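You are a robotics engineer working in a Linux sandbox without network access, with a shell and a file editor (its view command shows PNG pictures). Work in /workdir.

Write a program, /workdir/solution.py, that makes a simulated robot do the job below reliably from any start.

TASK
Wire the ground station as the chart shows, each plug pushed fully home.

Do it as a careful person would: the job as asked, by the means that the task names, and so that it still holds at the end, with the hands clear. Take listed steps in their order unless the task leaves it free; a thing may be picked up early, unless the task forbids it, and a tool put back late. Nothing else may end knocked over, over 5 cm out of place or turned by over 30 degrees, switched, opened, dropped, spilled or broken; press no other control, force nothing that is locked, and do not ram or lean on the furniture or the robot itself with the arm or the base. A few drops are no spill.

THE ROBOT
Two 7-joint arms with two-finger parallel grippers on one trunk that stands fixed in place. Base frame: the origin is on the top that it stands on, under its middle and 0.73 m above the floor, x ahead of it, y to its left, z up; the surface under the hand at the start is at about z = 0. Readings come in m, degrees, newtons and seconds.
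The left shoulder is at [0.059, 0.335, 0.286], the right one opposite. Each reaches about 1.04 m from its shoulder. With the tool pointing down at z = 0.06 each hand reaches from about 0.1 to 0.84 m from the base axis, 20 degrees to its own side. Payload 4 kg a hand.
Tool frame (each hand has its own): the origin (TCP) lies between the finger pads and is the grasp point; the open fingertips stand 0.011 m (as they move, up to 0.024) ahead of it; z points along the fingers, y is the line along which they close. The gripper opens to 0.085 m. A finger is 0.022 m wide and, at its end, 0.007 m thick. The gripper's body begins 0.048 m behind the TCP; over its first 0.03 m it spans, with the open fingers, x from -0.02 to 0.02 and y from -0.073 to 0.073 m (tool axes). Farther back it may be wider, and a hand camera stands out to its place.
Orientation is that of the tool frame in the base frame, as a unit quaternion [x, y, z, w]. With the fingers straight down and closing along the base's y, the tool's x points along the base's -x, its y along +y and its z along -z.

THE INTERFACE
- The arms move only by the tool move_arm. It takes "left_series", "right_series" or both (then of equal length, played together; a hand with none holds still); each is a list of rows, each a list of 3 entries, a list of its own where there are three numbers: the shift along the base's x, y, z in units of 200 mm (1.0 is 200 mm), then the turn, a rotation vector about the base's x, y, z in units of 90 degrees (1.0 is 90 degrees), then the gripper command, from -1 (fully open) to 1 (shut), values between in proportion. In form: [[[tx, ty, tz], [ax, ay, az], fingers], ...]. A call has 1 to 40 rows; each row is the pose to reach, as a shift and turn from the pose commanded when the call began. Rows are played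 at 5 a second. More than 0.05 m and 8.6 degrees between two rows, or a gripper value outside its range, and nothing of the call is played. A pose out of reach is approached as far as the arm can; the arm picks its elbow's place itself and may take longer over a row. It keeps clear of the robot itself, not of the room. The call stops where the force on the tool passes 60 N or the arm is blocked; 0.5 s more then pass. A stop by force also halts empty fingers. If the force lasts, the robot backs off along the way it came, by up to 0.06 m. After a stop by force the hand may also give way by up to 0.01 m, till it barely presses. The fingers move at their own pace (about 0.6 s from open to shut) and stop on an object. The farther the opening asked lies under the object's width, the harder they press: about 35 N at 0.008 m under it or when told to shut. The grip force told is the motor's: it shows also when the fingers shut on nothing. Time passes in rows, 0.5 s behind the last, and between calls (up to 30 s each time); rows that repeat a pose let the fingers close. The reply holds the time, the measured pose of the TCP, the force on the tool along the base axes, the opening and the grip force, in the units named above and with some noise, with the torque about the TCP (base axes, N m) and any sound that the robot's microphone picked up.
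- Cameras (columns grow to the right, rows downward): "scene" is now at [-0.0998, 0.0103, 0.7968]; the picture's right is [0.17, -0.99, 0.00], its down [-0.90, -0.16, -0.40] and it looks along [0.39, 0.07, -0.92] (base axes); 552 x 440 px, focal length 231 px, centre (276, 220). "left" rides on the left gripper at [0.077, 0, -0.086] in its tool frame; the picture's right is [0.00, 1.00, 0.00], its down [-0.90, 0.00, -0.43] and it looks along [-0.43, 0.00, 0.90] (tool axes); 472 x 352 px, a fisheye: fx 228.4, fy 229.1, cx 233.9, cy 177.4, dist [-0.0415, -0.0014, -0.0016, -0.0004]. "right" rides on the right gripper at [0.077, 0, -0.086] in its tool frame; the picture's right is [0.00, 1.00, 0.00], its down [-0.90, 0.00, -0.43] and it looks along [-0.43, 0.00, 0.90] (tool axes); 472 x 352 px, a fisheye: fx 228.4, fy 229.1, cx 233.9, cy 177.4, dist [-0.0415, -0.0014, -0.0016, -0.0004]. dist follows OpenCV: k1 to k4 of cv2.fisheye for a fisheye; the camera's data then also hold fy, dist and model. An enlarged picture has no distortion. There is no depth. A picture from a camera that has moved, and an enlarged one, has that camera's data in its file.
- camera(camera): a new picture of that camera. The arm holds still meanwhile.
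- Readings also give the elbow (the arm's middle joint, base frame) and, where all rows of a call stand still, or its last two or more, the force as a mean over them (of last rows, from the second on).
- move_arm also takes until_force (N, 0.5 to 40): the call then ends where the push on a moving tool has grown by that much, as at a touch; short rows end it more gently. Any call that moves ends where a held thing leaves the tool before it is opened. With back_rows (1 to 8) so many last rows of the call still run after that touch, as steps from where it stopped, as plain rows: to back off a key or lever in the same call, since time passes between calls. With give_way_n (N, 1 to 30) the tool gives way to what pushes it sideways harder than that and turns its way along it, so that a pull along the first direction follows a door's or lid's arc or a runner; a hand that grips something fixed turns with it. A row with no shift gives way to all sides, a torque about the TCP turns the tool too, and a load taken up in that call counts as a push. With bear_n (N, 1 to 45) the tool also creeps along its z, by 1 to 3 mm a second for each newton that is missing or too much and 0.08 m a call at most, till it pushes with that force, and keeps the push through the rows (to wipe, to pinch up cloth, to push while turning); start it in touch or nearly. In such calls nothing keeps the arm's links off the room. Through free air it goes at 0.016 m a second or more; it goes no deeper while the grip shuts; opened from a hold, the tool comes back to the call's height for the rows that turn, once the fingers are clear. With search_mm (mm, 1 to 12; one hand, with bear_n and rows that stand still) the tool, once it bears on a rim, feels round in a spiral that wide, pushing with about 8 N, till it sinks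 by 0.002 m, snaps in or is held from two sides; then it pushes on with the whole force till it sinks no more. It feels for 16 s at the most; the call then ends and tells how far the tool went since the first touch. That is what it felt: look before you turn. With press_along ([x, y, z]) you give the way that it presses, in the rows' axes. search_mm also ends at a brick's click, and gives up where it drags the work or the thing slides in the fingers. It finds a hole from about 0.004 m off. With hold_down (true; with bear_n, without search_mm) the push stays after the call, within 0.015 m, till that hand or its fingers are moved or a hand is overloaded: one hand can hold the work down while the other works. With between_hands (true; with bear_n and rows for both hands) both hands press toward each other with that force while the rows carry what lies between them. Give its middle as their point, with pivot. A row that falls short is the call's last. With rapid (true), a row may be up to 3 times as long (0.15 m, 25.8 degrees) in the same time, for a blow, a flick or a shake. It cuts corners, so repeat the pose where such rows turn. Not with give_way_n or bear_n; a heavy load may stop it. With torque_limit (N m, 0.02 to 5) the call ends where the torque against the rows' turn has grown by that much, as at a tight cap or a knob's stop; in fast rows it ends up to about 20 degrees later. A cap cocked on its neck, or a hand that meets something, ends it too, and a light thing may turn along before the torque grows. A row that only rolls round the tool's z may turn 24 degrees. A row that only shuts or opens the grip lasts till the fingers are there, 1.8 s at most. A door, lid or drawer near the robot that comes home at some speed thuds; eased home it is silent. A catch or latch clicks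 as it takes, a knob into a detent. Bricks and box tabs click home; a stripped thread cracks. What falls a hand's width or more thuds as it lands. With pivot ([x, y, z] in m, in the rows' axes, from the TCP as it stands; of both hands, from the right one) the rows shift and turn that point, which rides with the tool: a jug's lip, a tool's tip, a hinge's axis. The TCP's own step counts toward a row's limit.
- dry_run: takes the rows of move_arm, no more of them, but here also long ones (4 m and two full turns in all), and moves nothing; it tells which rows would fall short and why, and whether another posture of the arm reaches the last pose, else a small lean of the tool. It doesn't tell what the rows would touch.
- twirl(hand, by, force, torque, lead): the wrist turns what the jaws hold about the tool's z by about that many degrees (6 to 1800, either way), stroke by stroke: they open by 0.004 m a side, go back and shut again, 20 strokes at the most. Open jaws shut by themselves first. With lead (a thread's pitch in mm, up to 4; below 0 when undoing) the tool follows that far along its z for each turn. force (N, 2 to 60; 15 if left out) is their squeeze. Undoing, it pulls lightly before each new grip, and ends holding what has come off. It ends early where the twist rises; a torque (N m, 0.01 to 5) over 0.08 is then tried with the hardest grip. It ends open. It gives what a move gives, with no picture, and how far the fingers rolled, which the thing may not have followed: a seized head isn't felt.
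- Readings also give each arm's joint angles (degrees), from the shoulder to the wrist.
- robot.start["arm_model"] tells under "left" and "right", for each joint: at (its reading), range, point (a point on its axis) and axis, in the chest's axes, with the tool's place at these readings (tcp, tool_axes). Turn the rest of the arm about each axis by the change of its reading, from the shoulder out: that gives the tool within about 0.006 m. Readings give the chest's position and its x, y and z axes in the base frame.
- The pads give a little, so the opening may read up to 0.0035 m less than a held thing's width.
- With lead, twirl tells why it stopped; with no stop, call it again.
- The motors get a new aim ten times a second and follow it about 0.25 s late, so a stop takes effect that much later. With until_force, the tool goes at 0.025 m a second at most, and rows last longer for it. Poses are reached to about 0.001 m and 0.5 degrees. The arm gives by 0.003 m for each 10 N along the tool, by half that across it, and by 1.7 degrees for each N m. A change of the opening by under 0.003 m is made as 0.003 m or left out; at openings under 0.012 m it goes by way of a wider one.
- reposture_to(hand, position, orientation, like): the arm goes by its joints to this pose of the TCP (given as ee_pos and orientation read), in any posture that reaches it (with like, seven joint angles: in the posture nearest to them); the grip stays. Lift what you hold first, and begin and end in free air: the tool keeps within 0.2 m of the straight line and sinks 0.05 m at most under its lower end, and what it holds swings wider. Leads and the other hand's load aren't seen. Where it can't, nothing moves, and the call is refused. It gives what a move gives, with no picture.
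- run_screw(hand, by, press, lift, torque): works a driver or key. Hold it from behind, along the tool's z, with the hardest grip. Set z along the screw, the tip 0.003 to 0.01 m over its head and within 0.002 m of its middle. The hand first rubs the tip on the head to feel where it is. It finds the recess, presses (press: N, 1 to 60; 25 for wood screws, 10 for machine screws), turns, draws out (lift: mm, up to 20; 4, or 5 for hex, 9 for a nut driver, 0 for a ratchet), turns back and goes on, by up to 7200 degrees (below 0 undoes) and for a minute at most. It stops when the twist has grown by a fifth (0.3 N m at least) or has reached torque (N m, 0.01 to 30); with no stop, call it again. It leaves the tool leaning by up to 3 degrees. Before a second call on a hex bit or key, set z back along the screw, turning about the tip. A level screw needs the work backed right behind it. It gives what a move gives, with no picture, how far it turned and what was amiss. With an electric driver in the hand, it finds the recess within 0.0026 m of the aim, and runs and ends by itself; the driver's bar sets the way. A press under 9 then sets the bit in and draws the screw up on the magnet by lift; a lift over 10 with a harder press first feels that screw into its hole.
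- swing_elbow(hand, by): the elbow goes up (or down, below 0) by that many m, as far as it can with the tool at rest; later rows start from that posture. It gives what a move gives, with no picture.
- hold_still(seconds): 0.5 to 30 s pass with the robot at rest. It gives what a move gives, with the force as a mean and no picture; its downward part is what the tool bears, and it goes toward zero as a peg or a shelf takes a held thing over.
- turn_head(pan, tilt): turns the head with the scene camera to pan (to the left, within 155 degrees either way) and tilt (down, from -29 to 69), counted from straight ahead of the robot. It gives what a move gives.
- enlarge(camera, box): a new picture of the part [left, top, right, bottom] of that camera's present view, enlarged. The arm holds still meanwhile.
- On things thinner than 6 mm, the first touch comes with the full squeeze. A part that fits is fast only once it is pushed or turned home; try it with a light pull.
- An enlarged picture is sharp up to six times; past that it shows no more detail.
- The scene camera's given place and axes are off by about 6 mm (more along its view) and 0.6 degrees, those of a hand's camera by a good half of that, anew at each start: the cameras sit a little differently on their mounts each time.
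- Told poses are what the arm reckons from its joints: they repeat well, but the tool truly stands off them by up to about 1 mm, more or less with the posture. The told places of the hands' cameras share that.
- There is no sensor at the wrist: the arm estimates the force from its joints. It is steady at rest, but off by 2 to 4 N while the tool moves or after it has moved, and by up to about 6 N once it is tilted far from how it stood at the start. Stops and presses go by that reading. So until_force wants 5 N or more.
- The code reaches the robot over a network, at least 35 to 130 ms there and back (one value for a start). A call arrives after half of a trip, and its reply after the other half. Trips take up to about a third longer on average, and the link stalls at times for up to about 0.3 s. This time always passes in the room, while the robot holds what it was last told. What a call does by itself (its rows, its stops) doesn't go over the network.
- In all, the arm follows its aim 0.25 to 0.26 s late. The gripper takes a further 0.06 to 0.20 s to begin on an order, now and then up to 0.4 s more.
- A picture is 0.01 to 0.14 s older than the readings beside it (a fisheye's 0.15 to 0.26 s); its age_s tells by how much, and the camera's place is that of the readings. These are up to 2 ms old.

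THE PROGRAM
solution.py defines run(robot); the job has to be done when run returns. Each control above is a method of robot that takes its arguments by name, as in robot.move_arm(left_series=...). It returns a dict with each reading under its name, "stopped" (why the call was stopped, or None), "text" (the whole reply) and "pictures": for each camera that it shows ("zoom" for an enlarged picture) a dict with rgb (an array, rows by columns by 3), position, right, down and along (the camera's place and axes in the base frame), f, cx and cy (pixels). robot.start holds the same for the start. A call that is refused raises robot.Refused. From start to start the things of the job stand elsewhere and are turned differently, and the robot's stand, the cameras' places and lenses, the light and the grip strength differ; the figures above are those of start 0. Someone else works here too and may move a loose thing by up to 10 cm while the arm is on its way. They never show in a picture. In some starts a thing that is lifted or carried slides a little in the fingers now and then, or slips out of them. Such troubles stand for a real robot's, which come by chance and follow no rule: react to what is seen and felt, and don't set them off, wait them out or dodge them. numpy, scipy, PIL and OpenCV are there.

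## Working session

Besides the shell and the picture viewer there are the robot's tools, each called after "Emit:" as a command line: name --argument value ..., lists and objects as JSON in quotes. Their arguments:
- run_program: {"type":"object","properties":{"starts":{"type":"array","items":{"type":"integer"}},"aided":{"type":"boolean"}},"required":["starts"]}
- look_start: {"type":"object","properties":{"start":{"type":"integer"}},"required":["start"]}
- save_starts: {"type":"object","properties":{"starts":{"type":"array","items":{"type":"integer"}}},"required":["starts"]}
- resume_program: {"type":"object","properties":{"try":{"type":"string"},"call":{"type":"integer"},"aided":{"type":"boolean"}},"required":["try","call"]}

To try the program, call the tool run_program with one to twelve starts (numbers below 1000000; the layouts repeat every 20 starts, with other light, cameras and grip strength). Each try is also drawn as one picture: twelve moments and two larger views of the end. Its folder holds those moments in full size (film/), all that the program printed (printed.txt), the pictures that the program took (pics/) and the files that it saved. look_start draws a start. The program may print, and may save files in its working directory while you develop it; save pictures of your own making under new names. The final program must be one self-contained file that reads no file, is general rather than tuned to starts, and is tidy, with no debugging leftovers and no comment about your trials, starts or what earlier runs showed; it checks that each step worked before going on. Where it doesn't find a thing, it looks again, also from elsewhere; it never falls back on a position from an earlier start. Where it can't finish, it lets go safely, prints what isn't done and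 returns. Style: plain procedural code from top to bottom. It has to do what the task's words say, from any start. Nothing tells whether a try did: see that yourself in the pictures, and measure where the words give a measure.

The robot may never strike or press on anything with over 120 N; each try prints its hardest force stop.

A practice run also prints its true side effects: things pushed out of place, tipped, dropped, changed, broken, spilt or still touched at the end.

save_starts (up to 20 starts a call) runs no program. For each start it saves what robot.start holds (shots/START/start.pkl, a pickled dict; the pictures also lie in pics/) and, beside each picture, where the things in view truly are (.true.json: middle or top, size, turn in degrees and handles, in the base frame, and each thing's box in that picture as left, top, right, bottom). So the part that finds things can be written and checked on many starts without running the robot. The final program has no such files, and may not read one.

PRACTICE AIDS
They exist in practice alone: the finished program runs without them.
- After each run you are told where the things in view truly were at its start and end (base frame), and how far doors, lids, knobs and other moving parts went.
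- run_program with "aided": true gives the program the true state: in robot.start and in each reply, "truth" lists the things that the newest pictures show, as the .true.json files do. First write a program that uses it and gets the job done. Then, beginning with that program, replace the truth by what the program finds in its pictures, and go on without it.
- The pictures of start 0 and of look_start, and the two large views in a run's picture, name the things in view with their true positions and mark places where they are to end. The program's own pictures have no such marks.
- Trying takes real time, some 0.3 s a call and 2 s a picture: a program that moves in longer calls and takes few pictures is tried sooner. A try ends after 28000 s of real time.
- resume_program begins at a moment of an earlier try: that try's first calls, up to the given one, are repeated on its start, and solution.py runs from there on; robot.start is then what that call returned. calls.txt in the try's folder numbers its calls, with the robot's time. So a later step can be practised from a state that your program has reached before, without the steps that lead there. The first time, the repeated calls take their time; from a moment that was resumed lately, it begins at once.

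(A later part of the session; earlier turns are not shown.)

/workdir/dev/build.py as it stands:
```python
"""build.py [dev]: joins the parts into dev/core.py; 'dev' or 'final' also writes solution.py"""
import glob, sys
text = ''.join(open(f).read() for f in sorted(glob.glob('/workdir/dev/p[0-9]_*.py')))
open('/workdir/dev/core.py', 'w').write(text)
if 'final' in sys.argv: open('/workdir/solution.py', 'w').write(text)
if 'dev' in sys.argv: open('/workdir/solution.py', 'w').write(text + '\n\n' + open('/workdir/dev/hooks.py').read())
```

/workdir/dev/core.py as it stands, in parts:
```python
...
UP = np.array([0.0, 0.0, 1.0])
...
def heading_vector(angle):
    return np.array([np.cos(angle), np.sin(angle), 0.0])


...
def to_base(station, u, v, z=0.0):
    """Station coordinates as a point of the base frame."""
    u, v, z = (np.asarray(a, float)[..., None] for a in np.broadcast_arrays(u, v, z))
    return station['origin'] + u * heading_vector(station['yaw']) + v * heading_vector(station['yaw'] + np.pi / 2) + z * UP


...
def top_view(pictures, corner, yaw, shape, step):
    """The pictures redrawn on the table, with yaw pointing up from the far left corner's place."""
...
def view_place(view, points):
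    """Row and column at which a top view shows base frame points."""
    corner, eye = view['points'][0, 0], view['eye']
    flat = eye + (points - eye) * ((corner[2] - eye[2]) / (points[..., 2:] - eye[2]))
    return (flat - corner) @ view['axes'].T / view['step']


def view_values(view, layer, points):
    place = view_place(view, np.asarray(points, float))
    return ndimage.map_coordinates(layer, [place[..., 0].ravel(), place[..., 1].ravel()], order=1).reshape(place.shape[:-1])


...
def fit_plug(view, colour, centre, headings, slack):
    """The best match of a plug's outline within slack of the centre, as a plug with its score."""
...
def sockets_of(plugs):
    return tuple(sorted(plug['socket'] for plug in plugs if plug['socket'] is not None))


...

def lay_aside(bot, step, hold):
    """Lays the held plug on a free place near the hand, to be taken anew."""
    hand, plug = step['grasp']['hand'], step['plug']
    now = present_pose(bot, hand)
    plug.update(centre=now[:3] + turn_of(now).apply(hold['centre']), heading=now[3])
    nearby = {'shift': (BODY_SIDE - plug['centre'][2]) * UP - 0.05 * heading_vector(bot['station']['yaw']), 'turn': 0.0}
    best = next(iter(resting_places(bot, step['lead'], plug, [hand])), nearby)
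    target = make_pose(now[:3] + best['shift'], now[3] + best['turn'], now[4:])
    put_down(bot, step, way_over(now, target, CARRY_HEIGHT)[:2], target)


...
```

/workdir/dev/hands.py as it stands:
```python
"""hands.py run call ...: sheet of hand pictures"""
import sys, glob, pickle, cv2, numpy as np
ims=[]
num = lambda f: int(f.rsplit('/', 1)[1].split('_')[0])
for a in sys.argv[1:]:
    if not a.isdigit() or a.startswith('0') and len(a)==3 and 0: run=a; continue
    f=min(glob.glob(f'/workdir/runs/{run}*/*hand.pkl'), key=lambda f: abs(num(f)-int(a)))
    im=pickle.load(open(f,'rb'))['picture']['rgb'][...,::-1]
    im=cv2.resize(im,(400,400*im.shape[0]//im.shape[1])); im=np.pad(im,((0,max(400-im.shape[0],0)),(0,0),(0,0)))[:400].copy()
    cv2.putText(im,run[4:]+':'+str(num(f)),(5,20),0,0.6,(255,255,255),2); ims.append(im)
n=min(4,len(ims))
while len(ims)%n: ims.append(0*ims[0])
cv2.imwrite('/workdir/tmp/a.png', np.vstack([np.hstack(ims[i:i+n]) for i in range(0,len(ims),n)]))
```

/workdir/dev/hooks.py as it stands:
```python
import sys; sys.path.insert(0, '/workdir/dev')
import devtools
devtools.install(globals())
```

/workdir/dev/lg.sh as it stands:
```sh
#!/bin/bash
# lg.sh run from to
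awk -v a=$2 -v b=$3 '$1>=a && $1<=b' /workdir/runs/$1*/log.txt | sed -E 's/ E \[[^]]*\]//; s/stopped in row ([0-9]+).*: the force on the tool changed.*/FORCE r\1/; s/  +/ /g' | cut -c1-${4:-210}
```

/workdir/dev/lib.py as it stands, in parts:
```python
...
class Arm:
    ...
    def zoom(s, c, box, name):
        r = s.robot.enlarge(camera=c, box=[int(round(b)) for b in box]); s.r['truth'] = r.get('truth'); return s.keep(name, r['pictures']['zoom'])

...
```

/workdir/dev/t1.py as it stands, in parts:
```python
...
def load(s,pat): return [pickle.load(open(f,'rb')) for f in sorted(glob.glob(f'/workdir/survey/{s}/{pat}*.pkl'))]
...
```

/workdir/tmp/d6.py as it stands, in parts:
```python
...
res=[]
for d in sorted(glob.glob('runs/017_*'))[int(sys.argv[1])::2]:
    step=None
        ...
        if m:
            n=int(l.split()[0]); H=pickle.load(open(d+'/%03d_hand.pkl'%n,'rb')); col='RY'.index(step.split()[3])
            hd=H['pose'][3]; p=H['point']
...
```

View /workdir/tmp/a.png

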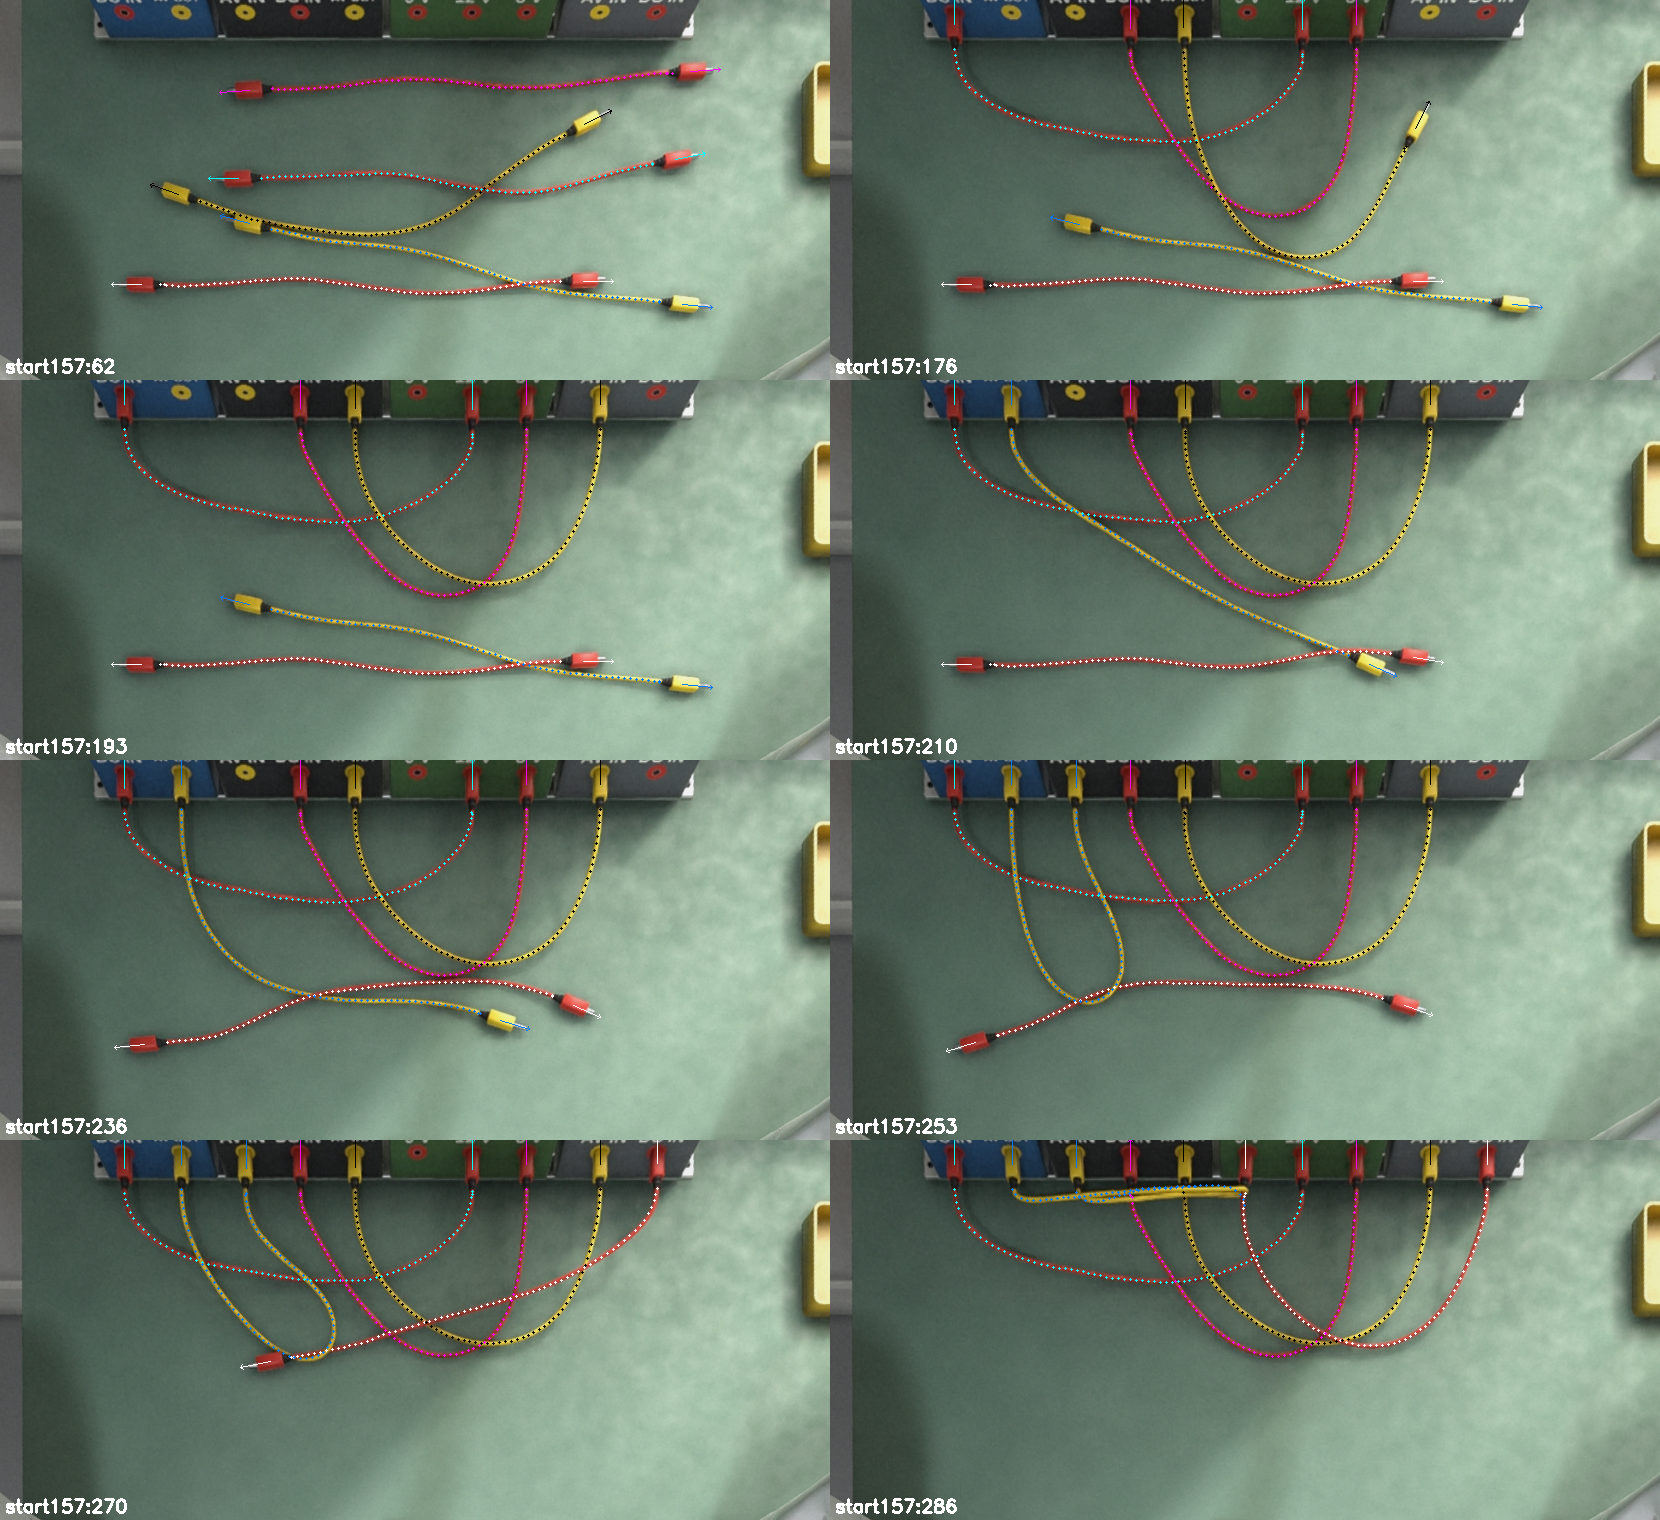

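```bash
cd /workdir && cat > dev/ends.py <<'E'
import glob, cv2, numpy as np, sys
ims=[]
for r in sys.argv[1:]:
  for d in sorted(glob.glob('/workdir/runs/%s_*'%r)):
    f=sorted(glob.glob(d+'/*look.png'))
    if not f: continue
    L=cv2.imread(f[-1])[40:370,120:780].copy(); cv2.putText(L,d[-3:],(5,320),0,0.9,(255,255,255),2); ims.append(cv2.resize(L,(500,250),interpolation=cv2.INTER_AREA))
while len(ims)%3: ims.append(ims[0]*0)
cv2.imwrite('/workdir/tmp/a.png',np.vstack([np.hstack(ims[i:i+3]) for i in range(0,len(ims),3)]))
E
python dev/ends.py 020; for d in runs/018_* runs/020_*; do echo -n "$(basename $d) "; grep "SIGHT . S" $d/log.txt | tail -10 | sed -E 's/.*turn (-?[0-9]+) .*/\1/' | tr '\n' ' '; echo; done
```

```text
018_start105 -1 -1 3 0 -1 0 0 -7 0 -1 
018_start120 0 0 -2 0 0 0 0 0 0 0 
018_start121 0 0 0 0 0 -1 -3 -1 0 0 
018_start123 0 0 0 0 0 0 0 -2 0 0 
018_start126 1 0 2 0 0 0 0 0 0 0 
018_start127 0 0 0 0 0 0 0 0 0 0 
018_start128 1 0 0 -2 0 -2 0 0 0 -2 
018_start131 0 0 2 0 0 0 0 0 0 -3 
018_start132 0 0 2 0 0 0 0 0 0 0 
018_start135 2 -1 1 1 0 1 -2 -1 -1 -1 
018_start139 1 -1 0 -1 0 -1 -1 0 -1 -1 
018_start145 0 0 0 0 0 0 0 0 0 0 
020_start142 0 0 0 0 0 0 0 0 -2 0 
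020_start144 2 1 0 0 -1 -1 1 0 0 0 
020_start148 0 0 1 1 1 -3 -1 -2 1 0 
020_start149 0 0 0 0 0 -1 0 0 0 -1 
020_start150 0 0 0 0 0 0 0 0 0 0 
020_start152 0 0 0 0 0 0 0 0 0 0 
020_start153 0 0 0 0 0 0 0 0 0 0 
020_start154 0 0 0 0 0 0 0 0 1 0 
020_start156 0 -1 0 0 0 0 0 0 0 0 
020_start157 0 3 5 0 0 -7 0 0 0 0 
020_start158 0 -1 1 0 1 0 0 0 -1 0 
020_start159 0 0 0 0 0 0 0 0 0 0 
```

View /workdir/tmp/a.png

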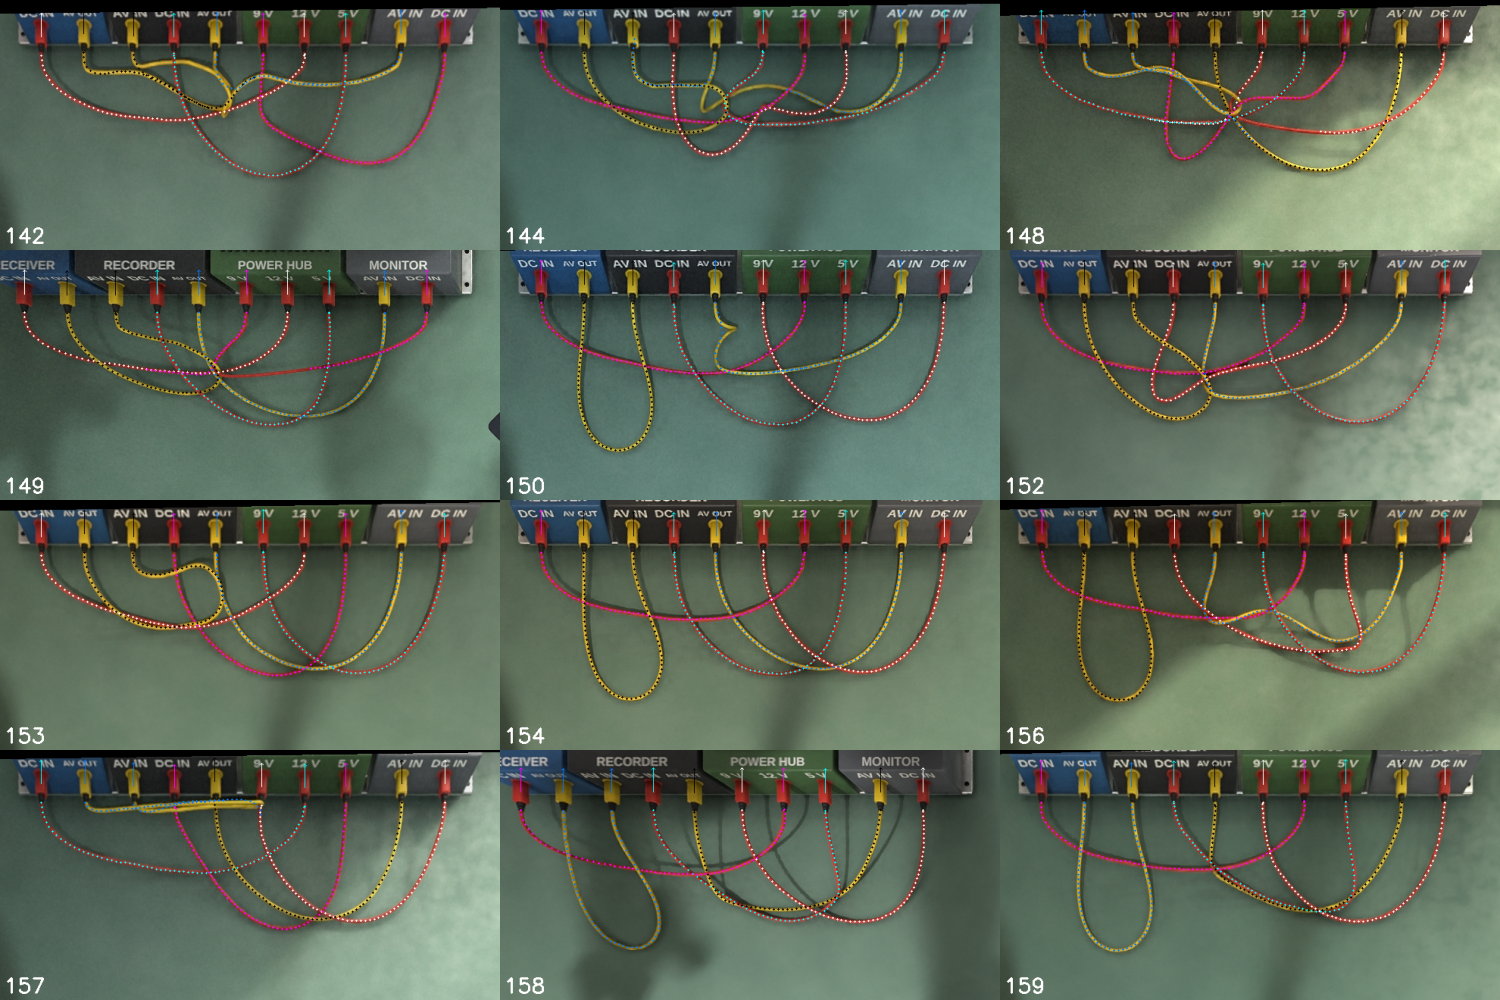

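```bash
cd /workdir && cat > tmp/c1.py <<'E'
import sys, pickle, glob, re; sys.path.insert(0,'/workdir/dev')
from core import *
def lies_under(view, lead, other):
    path, over = (np.vstack([ndimage.zoom(end['path'], (4, 1), order=1) for end in ends]) for ends in (lead, other))
    near = np.linalg.norm(view_place(view,path)[:, None] - view_place(view,over), axis=2).min(1)*view['step'] < 0.0015
    if not near.any(): return ''
    if lead[0]['colour']==other[0]['colour']: return 'x'
    own, foreign = (view_values(view, view['maps'][ends[0]['colour']], path[near]) for ends in (lead, other))
    return 'U%.1f'%(foreign-own).max() if (foreign-own).max()>0.2 else 'o%.1f'%(foreign-own).max()
for d in sorted(glob.glob('runs/018_*')+glob.glob('runs/020_*')):
    out=[]; wired=set()
    for l in open(d+'/log.txt'):
        if ' LOOK ' in l: call=int(l.split()[0])
        m=re.search(r'STEP (\w) \((-?\d+),(-?\d+).* to (\d) cost',l)
        if not m: continue
        L=pickle.load(open(d+'/%03d_look.pkl'%call,'rb')); st=L['station']
        p=to_base(st,int(m.group(2))/1000,int(m.group(3))/1000,0.006)
        lead=min(L['leads'],key=lambda ld:min(np.linalg.norm(e['centre']-p) for e in ld))
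        view=top_view(L['pictures'], to_base(st, 0.1, 0.44, 0.004), st['yaw'], (520, 940), 0.001)
        rel=[(lies_under(view,lead,o),o) for o in L['leads'] if o is not lead]
        out.append(m.group(4)+''.join('[%s %s]'%(r,''.join(map(str,sockets_of(o))) or 'RY'[o[0]['colour']]) for r,o in rel if r and (r[0]=='U' or (r=='x' and not sockets_of(lead)))))
    print(d[-3:],' '.join(out),flush=True)
E
python tmp/c1.py; python dev/ends.py 018
```

```text
105 7 3 8[U1.0 37][x Y] 4[U1.0 37] 0 6 6 1[U1.0 37][x 48] 2[U1.0 37] 9 5
120 7 3 0[x 37] 6 8[U1.0 37] 4[U1.0 37] 9 5 2 1
121 0 6 8[U1.0 R] 4[U1.0 R] 3[x R][U1.0 48][U1.0 Y] 3[x R][U0.9 48][U1.0 Y] 7[U1.0 48][U1.0 Y] 2[U1.0 37][x 48] 1[U1.0 R][U1.0 37] 5[x 37] 9
123 7 3 0[x 37][U1.0 Y] 6[U1.0 Y] 8[U1.0 37] 4[U1.0 37] 1 2 9 5
126 1 2 6[U1.0 12] 0[U1.0 12] 7 3 4 8 9 5
127 0[x R] 6 9[x 06] 5 4[U0.9 59] 8[U1.0 59][U1.0 06] 7 3 2 1
128 0 6 8 4 3[x R][U1.0 Y] 7[U1.0 Y] 9[U1.0 Y] 5[U1.0 Y] 1[U1.0 59][U1.0 37][x 48] 2 2 2 2 2 2[U1.0 59][U1.0 37]
131 0 6 4[U1.0 06] 8 3 7 9[U1.0 Y] 5[U1.0 Y] 1[U1.0 59] 2[U1.0 59]
132 4 8 0[U1.0 48] 6[U0.9 48] 3 7 1[U1.0 37][x 48] 2[U1.0 37] 5 9
135 0 6 8[U1.0 06] 4[U1.0 06] 4[U1.0 06] 3[U1.0 Y] 7[U1.0 Y][U1.0 48] 7[U1.0 Y][U1.0 48] 5 9 1 2
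139 6[x R][U1.0 Y] 0 4[U1.0 R][U1.0 06] 8[U1.0 R][U1.0 06] 7[x 06][U1.0 48] 3[U1.0 48] 1 2 5 9
145 7 3 8[U1.0 37][x Y] 4[U1.0 37] 0 6 1[U1.0 37][x 48] 2[U1.0 37] 9 5
142 9[x R][U1.0 Y] 5[U1.0 Y] 4[x Y] 8[U1.0 59] 0[x R][x 59] 6 1[U1.0 06][x 48] 2[U1.0 06] 2[U1.0 06] 2[U1.0 R] 3 7
144 9[x R][U1.0 Y][U1.0 Y] 5[U0.9 Y] 4[U1.0 59][x Y] 8[U1.0 59][U1.0 R] 1[U1.0 59][U1.0 R][x 48] 2[U1.0 59] 0[x R][x 59][U0.8 12] 6 3[x 59] 7
148 0 6 8 4 3[x R][U1.0 Y] 7[U1.0 Y] 7[U1.0 Y] 9[U1.0 Y] 5[U1.0 48][U1.0 Y] 1[U1.0 37][x 48] 2[U1.0 37][x 48] 1[U1.0 06][U1.0 37][x 48] 2 2 2 2[U1.0 59][U1.0 37]
149 0 6 8[U1.0 06] 4 9 5 1[U1.0 59][x 48] 2[U1.0 59] 3 7
150 0[x R] 6 9[x 06] 5 4[U1.0 06] 8[U1.0 59][U1.0 06] 7 3 1 2
152 4 8 0[U1.0 48] 6[U1.0 48] 6[U1.0 48] 3 7 1[U1.0 37][x 48] 2[U1.0 37] 5 9
153 3[x R] 7 9[x 37] 5 4[U1.0 59][U1.0 37] 8[U1.0 59][U1.0 37] 0[U1.0 Y] 6[U1.0 Y] 1[U1.0 06] 2[U1.0 06]
154 3 7 8[U1.0 37] 4[U1.0 37] 0 6 9 5 2 1
156 8[U1.0 R][U1.0 R] 4[U1.0 R][U1.0 R] 7[x R][U1.0 48] 3[U1.0 48] 0[x 37][U1.0 48] 6[U1.0 48] 6[U1.0 48] 1 2 5 9
157 3 7 0[x 37] 6 4[U1.0 37] 8 1[U1.0 R] 2[U1.0 R] 9[U1.0 12] 5[U0.9 12]
158 7 3 4[U1.0 37] 8[U1.0 37] 0[x 37] 6 2[U1.0 37] 1 5 9
159 8[U1.0 R] 4[U1.0 R] 0[x R][U1.0 48] 6 7[x 06][U1.0 48] 3[U1.0 48] 1 2 5 9
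```

View /workdir/tmp/a.png

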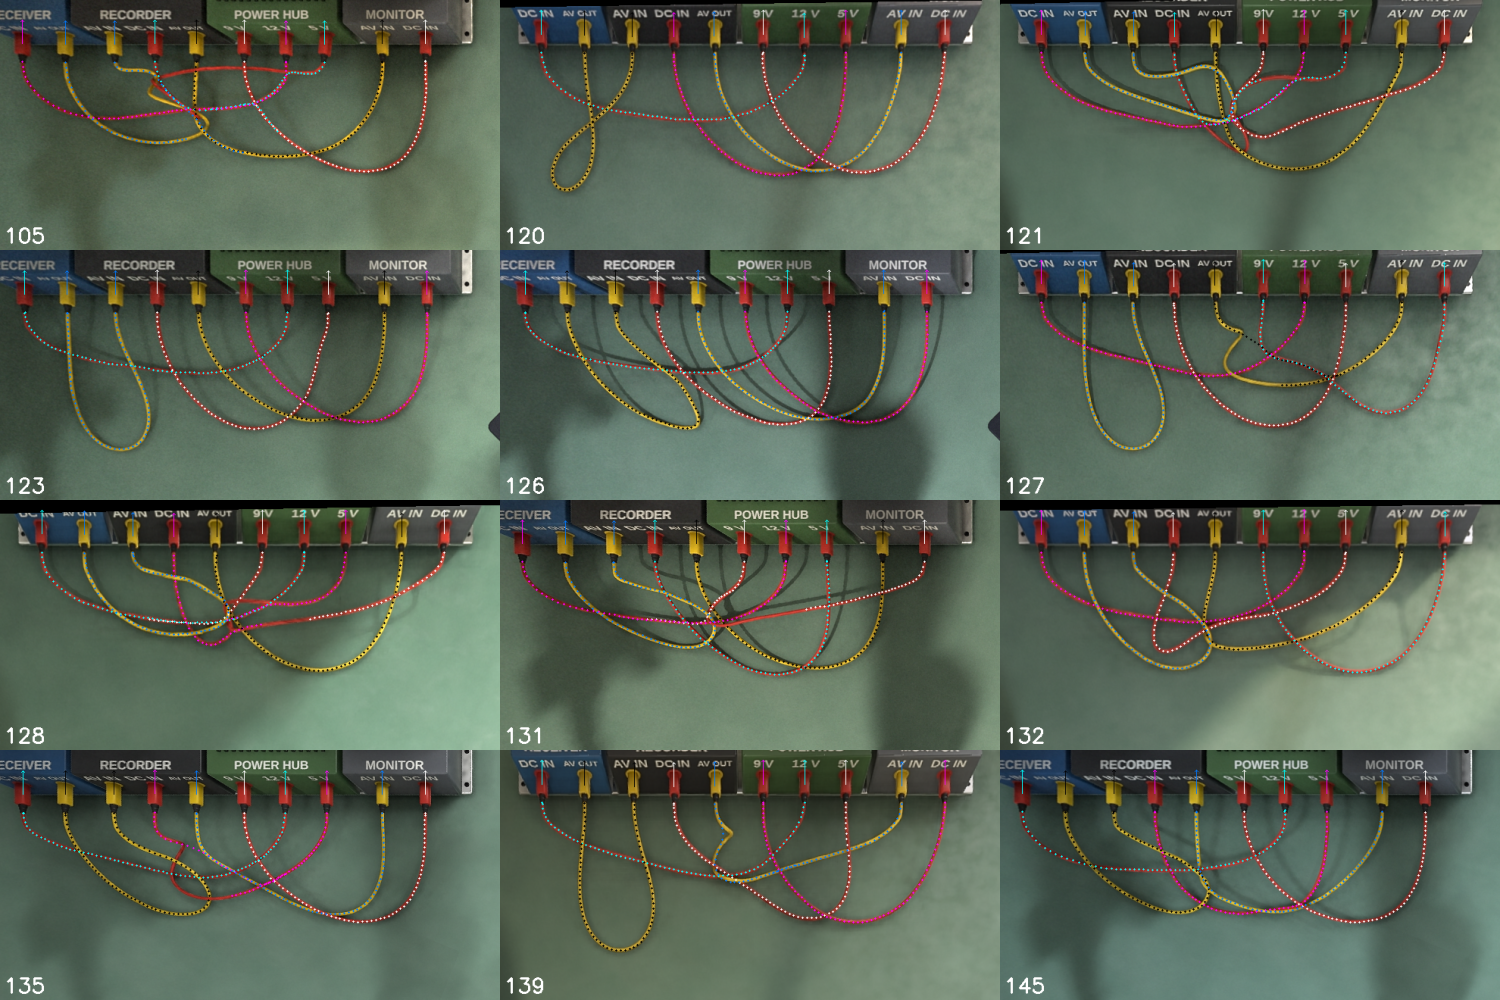

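```bash
cd /workdir && dev/lg.sh 020_start156 168 190 230 | sed -E 's/ J \[[^]]*\]//'; python dev/hands.py 020_start156 172 183; grep -c "60 N" runs/0*/log.txt | grep -v ":0"
```

```text
 169 304.5 LOOK R S3(2.9,0.53) S7(-1.0,0.60) | R (-207,70,87;0.80) (-238,-368,-101;0.80) | R (-147,-131,-92;0.74) S0(1.9,0.64) | Y (-212,144,85;0.75) (-247,-293,-92;0.77) | Y S8(1.0,0.66) S4(1.9,0.55) 7s
 170 304.5 STEP R (-147,-131,-92;0.74) right tips 4.5 open 21 lean 0 run body-6 to 6 cost 0.24 1.9s
 170 304.5 take []
 171 312.4 > r 18 [0.3238, -0.1168, 0.0839] F [-0.1, -1.3, -0.4] w 0.0208 3.0s
 172 312.4 SIGHT r d [-0. -0.4] turn 0 score 0.77
 173 314.2 > r 3 [0.3255, -0.1159, 0.0447] F [-0.8, 0.9, 0.4] w 0.0208 2.5s
 174 315.9 > r 5 {'until_force': 8} [0.3262, -0.1166, 0.0298] F [4.1, 1.5, 1.4] w 0.0212 4.8s
 175 317.1 > r 3 [0.3291, -0.1169, 0.0303] F [2.8, 1.2, 0.4] w 0.0024 stopped in row 1 (right hand): the force on the tool passed its limit at 60 N (the readings are from after the 3.2s
 176 318.5 > r 3 [0.3279, -0.1169, 0.0305] F [0.0, 1.0, -1.3] w 0.0212 3.1s
 177 319.9 > r 4 [0.3275, -0.1171, 0.086] F [0.3, -0.7, 0.2] w 0.0212 2.6s
 177 319.9 = False
 178 324.0 > r 17 [0.3412, -0.5889, 0.2193] F [0.1, 0.5, -0.2] w 0.0212 2.5s
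 180 324.0 LOOK R S3(2.9,0.53) S7(3.8,0.62) | R (-207,70,87;0.80) (-238,-368,-101;0.80) | R S0(-1.9,0.65) (-176,-118,-118;0.79) | Y (-212,144,85;0.74) (-247,-293,-92;0.77) | Y S8(1.0,0.65) S4(1.9,0.53) 7s
 181 324.0 STEP R (-176,-118,-118;0.79) right tips 1.8 open 21 lean 0 run body-6 to 6 cost 0.00 2.0s
 181 324.0 take []
 182 332.1 > r 19 [0.2972, -0.1045, 0.0815] F [-0.8, -0.4, 0.2] w 0.0212 3.5s
 183 332.1 SIGHT r d [-0. -0.9] turn 0 score 0.91
 184 333.8 > r 3 [0.297, -0.1053, 0.0421] F [0.1, 0.4, 0.0] w 0.0212 1.2s
 185 335.5 > r 5 {'until_force': 8} [0.2984, -0.1052, 0.0259] F [-0.6, 1.2, -0.4] w 0.0212 1.3s
 186 337.1 > r 3 [0.2985, -0.1052, 0.0259] F [-0.2, 1.3, -0.6] w 0.012 2.0s
 186 337.1 = True
 186 337.1 plug_in []
 187 347.8 > r 21 {'until_force': 18} [0.4178, -0.0688, 0.0624] F [0.0, 1.3, -1.4] w 0.012 52.6s
 188 347.8 HOLD prior [-6.4 -0. 19.9] (array([-6.5, -0. , 19.9]), 'pitch 0.0 slide -0.1')
 189 349.4 > r 4 [0.4386, -0.0694, 0.0619] F [0.0, -0.4, -0.6] w 0.012 4.4s
 189 349.4 push_home [right 6 False]
 190 352.1 > r 25 {'until_force': 20} [0.4534, -0.0694, 0.0618] F [-2.1, 1.5, -0.7] w 0.012 snap FORCE r10
 190 352.1 = True
runs/016_start23/log.txt:1
runs/018_start121/log.txt:1
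runs/020_start156/log.txt:1
```

View /workdir/tmp/a.png

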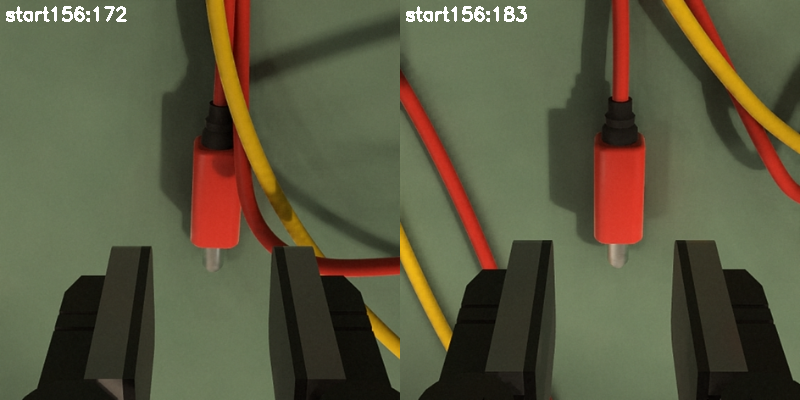

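```bash
cd /workdir && cat > solution.py <<'E'
def run(robot):
    s = robot.start
    hand = min(('left', 'right'), key=lambda h: s[h + '_ee_pos'][2])
    print(hand, s[hand + '_ee_pos'], s[hand + '_orientation'])
    r = robot.move_arm(**{hand + '_series': [[[0, 0, 0], [0, 0, 0], 1.0]] * 3}, give_way_n=10)
    print(r['stopped'], r['time_s'] - s['time_s'], [r[hand + k] for k in ('_ee_pos', '_orientation', '_contact_force', '_gripper_width', '_grip_force')])
    r = robot.move_arm(**{hand + '_series': [[[0, 0, 0], [0, 0, 0], 1.0]] * 3})
    print(r['stopped'], r['time_s'] - s['time_s'], [r[hand + k] for k in ('_ee_pos', '_orientation', '_contact_force', '_gripper_width', '_grip_force')])
E
```

```text
(no output)
```

Emit:
resume_program --try "020_start156" --call 174

```text
start 156: the program ran to its end; ended at 319 s after 2 calls; force stops 1, the hardest at 60 N; side effects: gs lead2 b is still touched; gs lead4 is still touched; picture: runs/021_start156/film.png
truly, at the start (base frame, m): power lead middle [0.251, -0.14, 0.003]; power plug middle [0.265, 0.081, 0.006], turned -84.0 degrees; power plug middle [0.233, -0.36, 0.006], turned -72.0 degrees; video lead middle [0.243, -0.065, 0.003]; video plug middle [0.26, 0.158, 0.006], turned -69.0 degrees; video plug middle [0.224, -0.288, 0.006], turned -70.0 degrees; power lead middle [0.391, -0.01, 0.003]; power plug middle [0.45, 0.203, 0.006], turned -109.0 degrees; power plug middle [0.334, -0.223, 0.006], turned 71.0 degrees; video lead middle [0.418, 0.079, 0.004]; video plug middle [0.416, 0.302, 0.006], turned 163.0 degrees; video plug middle [0.399, -0.144, 0.006], turned 77.0 degrees; power lead middle [0.43, -0.113, 0.003]; power plug middle [0.444, 0.108, 0.006], turned -19.0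 degrees; power plug middle [0.417, -0.333, 0.006], turned 78.0 degrees; wiring chart middle [0.643, -0.001, 0.133], turned -88.0 degrees
truly, at the end (base frame, m): power lead middle [0.251, -0.14, 0.003]; power plug middle [0.265, 0.081, 0.006], turned -84.0 degrees; power plug middle [0.233, -0.36, 0.006], turned -72.0 degrees; video lead middle [0.243, -0.065, 0.003]; video plug middle [0.26, 0.158, 0.006], turned -69.0 degrees; video plug middle [0.224, -0.288, 0.006], turned -70.0 degrees; power lead middle [0.365, 0.087, 0.019]; power plug middle [0.46, 0.261, 0.042], turned 84.0 degrees; power plug middle [0.326, -0.13, 0.006], turned 16.0 degrees; video lead middle [0.366, -0.057, 0.02]; video plug middle [0.462, 0.043, 0.042], turned -62.0 degrees; video plug middle [0.462, -0.191, 0.042], turned 134.0 degrees; power lead middle [0.362, -0.031, 0.021]; power plug middle [0.46, 0.095, 0.041], turned -90.0 degrees; power plug middle [0.46, -0.121, 0.041], turned -144.0 degrees; wiring chart middle [0.643, -0.001, 0.133], turned -88.0 degrees
right [0.3264, -0.1166, 0.0298] [0.719, 0.695, 0.001, 0.004]
stopped in row 3 (right hand): the force on the tool passed its limit at 60 N (the readings are from after the stop); the commanded pose is now the measured one 1.5 [[0.3258, -0.1168, 0.0339], [0.721, 0.693, 0.005, 0.0], [-2.1, 0.3, 6.8], 0.012, 38.2]
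None 2.7000000000000455 [[0.3263, -0.1167, 0.0339], [0.721, 0.693, 0.006, -0.001], [-1.4, 0.7, 4.3], 0.012, 37.3]
```

Emit:
resume_program --try "018_start121" --call 157

```text
start 121: the program ran to its end; ended at 271 s after 2 calls; force stops 1, the hardest at 60 N; side effects: gs lead4 is still touched; picture: runs/022_start121/film.png
truly, at the start (base frame, m): power lead middle [0.315, -0.098, 0.003]; power plug middle [0.351, 0.12, 0.006], turned -69.0 degrees; power plug middle [0.278, -0.316, 0.006], turned 87.0 degrees; video lead middle [0.299, -0.025, 0.005]; video plug middle [0.295, 0.196, 0.006], turned -156.0 degrees; video plug middle [0.321, -0.243, 0.006], turned -74.0 degrees; power lead middle [0.291, 0.05, 0.003]; power plug middle [0.262, 0.269, 0.006], turned -46.0 degrees; power plug middle [0.33, -0.167, 0.006], turned -87.0 degrees; video lead middle [0.331, 0.056, 0.003]; video plug middle [0.298, 0.276, 0.006], turned -68.0 degrees; video plug middle [0.375, -0.162, 0.006], turned -56.0 degrees; power lead middle [0.419, -0.118, 0.003]; power plug middle [0.406, 0.103, 0.006], turned -65.0 degrees; power plug middle [0.432, -0.339, 0.006], turned -47.0 degrees; wiring chart middle [0.649, -0.065, 0.133], turned -90.0 degrees
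truly, at the end (base frame, m): power lead middle [0.327, -0.085, 0.004]; power plug middle [0.36, 0.133, 0.006], turned 77.0 degrees; power plug middle [0.281, -0.301, 0.006], turned 162.0 degrees; video lead middle [0.299, -0.025, 0.004]; video plug middle [0.295, 0.197, 0.006], turned -117.0 degrees; video plug middle [0.322, -0.244, 0.006], turned -78.0 degrees; power lead middle [0.291, 0.05, 0.003]; power plug middle [0.262, 0.269, 0.006], turned -46.0 degrees; power plug middle [0.33, -0.167, 0.007], turned -85.0 degrees; video lead middle [0.366, -0.053, 0.019]; video plug middle [0.462, 0.043, 0.042], turned -47.0 degrees; video plug middle [0.463, -0.191, 0.042], turned 127.0 degrees; power lead middle [0.387, 0.097, 0.02]; power plug middle [0.46, 0.262, 0.042], turned -14.0 degrees; power plug middle [0.46, -0.068, 0.042], turned -136.0 degrees; scrap tray middle [0.388, -0.46, 0.012], turned -90.0 degrees
left [0.3671, 0.1066, 0.0289] [-0.674, 0.738, -0.001, 0.002]
stopped in row 1 (left hand): the force on the tool passed its limit at 60 N (the readings are from after the stop); the commanded pose is now the measured one 1.099999999999966 [[0.3671, 0.1032, 0.032], [-0.674, 0.739, -0.005, -0.004], [0.7, -0.2, -2.6], 0.0, 28.3]
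None 2.2999999999999545 [[0.367, 0.1032, 0.0317], [-0.673, 0.74, -0.004, -0.003], [0.7, -0.3, -2.6], 0.0, 29.3]
```

```bash
cd /workdir && python dev/build.py dev && cat > tmp/c2.py <<'E'
import sys, pickle, glob, re; sys.path.insert(0,'/workdir/dev')
from core import *
rows=[]
for d in sorted(glob.glob('runs/017_*')+glob.glob('runs/018_*')+glob.glob('runs/020_*')):
    L=open(d+'/log.txt').read().split('\n')
    for i,l in enumerate(L):
        m=re.search(r'STEP (\w) \((-?\d+),(-?\d+),(-?\d+).* tips (\S+) open (\d+) lean (\d+) run body(-?\d+) to (\S+)',l)
        if not m: continue
        j=i+2
        while not re.match(r' *\d+ +\S+ = ',L[j]): j+=1
        S=[x for x in L[i:j] if 'SIGHT' in x and 'None' not in x]
        if not S: continue
        P=pickle.load(open(d+'/%03d_hand.pkl'%int(S[0].split()[0]),'rb'))
        h=P['station']['yaw']+np.radians(int(m.group(4))); pt=P['point']; r=0.045
        view=top_view([P['picture']],pt+1.35*r*(heading_vector(h)+heading_vector(h+np.pi/2)),h,(300,300),0.009*r)
        c='RY'.index(m.group(1))
        p=fit_plug(view,c,pt,h+np.radians(np.arange(-12,13,3)),0.01)
        al=int(m.group(8))/1000; op=int(m.group(6))/1000
        a,b=np.meshgrid(np.linspace(-0.011,0.011,12)+al,np.linspace(0.008,op/2+0.004,10))
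        cov=[]
        for s in (1,-1):
            pts=p['centre']*[1,1,0]+0.004*UP+a[...,None]*heading_vector(p['heading'])+s*b[...,None]*heading_vector(p['heading']+np.pi/2)
            t=view_values(view,view['maps'].max(0),pts)>0.5
            cov.append((t[:2].any(0).mean(),t.any(0).mean()))
        near,anyw=np.max(cov,0)
        ws=[re.search(r' w (\S+)',x).group(1) for x in L[i:j] if re.search(r'> \w 3  \[',x)]
        nxt=' '.join(x for x in L[j:j+22]); 
        k=j+1
        while k<len(L) and ' LOOK ' not in L[k]: k+=1
        after='aside' if any('lay_aside' in x for x in L[j:k]) else ''
        rows.append((near,anyw,d[-3:],l.split()[0],m.group(5),m.group(6),m.group(7),m.group(9)[0],L[j].split()[-1],ws[1:2],'STOP' if any('60 N' in x for x in L[i:j]) else '',after))
print(len(rows),'takes;',sum(r[1]<0.15 for r in rows),'clear, of them failed',[r[2:] for r in rows if r[1]<0.15 and (r[8]=='False' or r[-1])])
for r in sorted(rows,reverse=True):
    if r[1]>=0.15: print('%.1f %.1f'%r[:2],*r[2:])
E
python tmp/c2.py | awk 'NR==1{print; next} {printf "%-62s%s", $0, (NR%2?"\n":"")}'
```

```text
479 takes; 395 clear, of them failed [('105', '77', '1.8', '21', '0', '3', 'True', [], '', 'aside'), ('107', '186', '1.8', '21', '0', '0', 'True', ['0.012'], '', 'aside'), ('107', '218', '1.8', '21', '0', '0', 'True', ['0.012'], '', 'aside'), ('119', '103', '4.0', '17', '13', '8', 'True', ['0.012'], '', 'aside'), ('119', '350', '1.8', '21', '0', '8', 'True', ['0.012'], '', 'aside'), ('121', '251', '4.5', '17', '0', '[', 'False', ['0.0168'], '', ''), ('128', '264', '1.8', '21', '0', '2', 'True', ['0.0121'], '', 'aside'), ('128', '301', '4.5', '21', '0', '2', 'False', ['0.0168'], '', ''), ('128', '324', '1.8', '21', '0', '2', 'False', ['0.0168'], '', ''), ('142', '244', '1.8',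 '21', '0', '2', 'True', ['0.012'], '', 'aside'), ('142', '260', '1.8', '21', '0', '2', 'True', ['0.012'], '', 'aside'), ('148', '157', '1.8', '21', '0', '7', 'True', ['0.012'], '', 'aside'), ('148', '236', '1.8', '21', '0', '1', 'True', ['0.012'], '', 'aside'), ('148', '252', '1.8', '21', '0', '2', 'True', ['0.012'], '', 'aside'), ('148', '297', '1.8', '21', '0', '2', 'False', ['0.0168'], '', ''), ('148', '308', '4.5', '21', '0', '2', 'False', ['0.0168'], '', ''), ('148', '319', '1.8', '21', '0', '2', 'False', ['0.0165'], '', ''), ('152', '124', '1.8', '21', '0', '6', 'True', ['0.012'], '', 'aside')]
1.0 1.0 157 224 7.4 21 25 [ True ['0.0132']                   1.0 1.0 156 215 4.5 21 0 2 True ['0.012']                     
1.0 1.0 156 170 4.5 21 0 6 False ['0.0024'] STOP              1.0 1.0 154 172 4.5 17 0 6 True ['0.012']                     
1.0 1.0 153 204 4.5 21 0 [ True ['0.0121']                    1.0 1.0 150 196 4.5 21 0 8 True ['0.0122']                    
1.0 1.0 149 227 4.5 21 0 5 True ['0.012']                     1.0 1.0 142 164 4.5 21 0 8 True ['0.0124']                    
1.0 1.0 139 151 4.5 21 0 8 True ['0.012']                     1.0 1.0 135 264 4.5 21 0 7 True ['0.012']  aside              
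1.0 1.0 123 196 4.5 21 0 4 True ['0.0118']                    1.0 1.0 121 153 4.5 21 0 3 False ['0.0'] STOP                 
1.0 1.0 116 211 4.5 21 0 2 True ['0.012']                     1.0 1.0 114 151 4.5 21 0 6 True ['0.012']                     
1.0 1.0 113 198 4.5 21 0 [ True ['0.0122']                    1.0 1.0 109 210 4.5 21 0 5 True ['0.012']                     
1.0 1.0 107 201 4.5 21 0 6 True ['0.012']                     1.0 1.0 102 156 4.5 17 0 8 True ['0.0128']                    
0.9 1.0 139 89 7.5 21 25 [ True ['0.0129']                    0.8 0.8 105 102 1.8 21 0 3 True []                            
0.8 1.0 159 151 4.5 21 0 6 True ['0.0119']                    0.8 1.0 142 210 4.5 21 0 6 True ['0.012']                     
0.7 1.0 105 191 4.5 21 0 6 True ['0.0125']  aside             0.7 1.0 102 188 4.5 21 0 6 True ['0.012']                     
0.7 0.7 113 45 7.5 21 25 [ True ['0.0137']                    0.7 0.7 107 108 7.4 21 25 [ True ['0.0132']                   
0.6 1.0 158 191 4.5 17 0 [ True ['0.0119']                    0.6 1.0 153 217 5.9 21 19 [ True ['0.0136']                   
0.6 1.0 145 191 4.5 21 0 6 True ['0.0121']                    0.6 1.0 119 414 4.5 21 0 0 True ['0.012']                     
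0.6 0.9 105 604 1.8 21 0 4 False []                           0.6 0.8 105 629 4.5 17 0 4 False []                           
0.6 0.7 105 578 4.5 17 0 4 False []                           0.6 0.6 158 90 8.6 21 30 [ True ['0.0133']                    
0.6 0.6 157 80 8.6 21 30 [ True ['0.0132']                    0.6 0.6 142 64 7.5 21 25 [ True ['0.0132']                    
0.6 0.6 116 61 7.7 17 30 [ False ['0.0']                      0.5 1.0 105 709 1.8 21 0 4 False []                           
0.5 0.9 144 220 4.5 21 0 6 True ['0.012']                     0.5 0.9 113 211 6.0 21 19 [ True ['0.0133']                   
0.5 0.9 104 198 4.5 21 0 6 True ['0.012']                     0.5 0.5 116 85 7.6 17 30 [ True ['0.0137']                    
0.4 0.8 139 192 4.5 21 0 3 True ['0.012']                     0.4 0.8 131 276 4.5 21 0 2 True ['0.012']                     
0.4 0.4 117 61 8.7 21 30 [ True ['0.0131']                    0.4 0.4 109 72 7.6 21 25 [ True ['0.0132']                    
0.3 1.0 126 97 4.5 21 0 [ True ['0.0124']                     0.3 0.6 117 231 4.5 21 0 5 True ['0.012']                     
0.3 0.4 150 89 4.5 17 0 [ True ['0.0119']                     0.3 0.3 156 63 7.5 21 25 [ True ['0.0132']                    
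0.3 0.3 107 123 4.5 21 0 5 True ['0.012']                     0.2 0.8 105 683 1.8 21 0 4 False []                           
0.2 0.6 157 271 4.5 21 0 5 True ['0.0119']                    0.2 0.5 118 191 1.8 21 0 6 True ['0.0118']                    
0.2 0.4 148 330 4.5 17 0 [ True ['0.0123']                    0.2 0.4 144 124 4.5 17 0 [ True ['0.0124']                    
0.2 0.2 149 88 7.6 21 25 [ True ['0.0128']                    0.2 0.2 128 313 4.5 21 0 2 False ['0.0168']                   
0.2 0.2 128 290 4.5 21 0 2 False ['0.0168']                   0.2 0.2 118 72 7.3 21 25 [ True ['0.0133']                    
0.2 0.2 116 147 7.5 21 25 [ True ['0.0133']                   0.2 0.2 105 111 7.5 21 25 [ True ['0.0134']                   
0.2 1.0 118 173 4.5 17 0 [ True ['0.0118']                    0.2 0.9 157 211 5.9 21 19 [ True ['0.0132']                   
0.2 0.5 135 383 4.5 21 0 2 True ['0.012']                     0.2 0.2 104 106 4.5 17 0 [ True ['0.012']                     
0.2 0.2 116 73 6.7 17 25 [ True ['0.0137']                    0.2 0.2 105 270 4.5 17 0 2 True ['0.0122']                    
0.1 0.5 105 552 4.5 17 0 4 False []                           0.0 1.0 150 131 4.5 21 0 6 True ['0.0119']                    
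0.0 1.0 144 203 4.5 21 0 0 True ['0.012']                     0.0 1.0 142 119 4.5 21 0 [ True ['0.012']                     
0.0 1.0 102 111 4.5 21 0 [ True ['0.012']                     0.0 0.7 127 132 4.5 21 0 6 True ['0.012']                     
0.0 0.5 105 526 4.5 17 0 4 False []                           0.0 0.5 104 182 4.5 21 0 0 True ['0.012']                     
0.0 0.4 148 189 4.5 21 0 9 True ['0.012']                     0.0 0.4 139 119 4.5 21 0 0 True ['0.012']                     
0.0 0.4 135 184 4.5 21 0 4 True ['0.012']  aside              0.0 0.3 152 206 4.5 21 0 2 True ['0.012']                     
0.0 0.2 149 143 4.5 17 0 6 True ['0.012']                     0.0 0.2 142 180 4.5 17 0 [ True ['0.012']                     
0.0 0.2 132 194 4.5 21 0 2 True ['0.0121']                    0.0 0.2 128 174 4.5 21 0 9 True ['0.0121']                    
```

```bash
cd /workdir && cat > solution.py <<'E'
def run(robot):
    s = robot.start
    hand = min(('left', 'right'), key=lambda h: s[h + '_ee_pos'][2])
    for w in (0.017, 0.0135, 0.010, 0.0):
        r = robot.move_arm(**{hand + '_series': [[[0, 0, 0], [0, 0, 0], 1 - 2 * w / 0.085]] * 3})
        print(w, (r['stopped'] or '')[:80], [r[hand + k] for k in ('_ee_pos', '_contact_force', '_gripper_width', '_grip_force')])
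E
```

```text
(no output)
```

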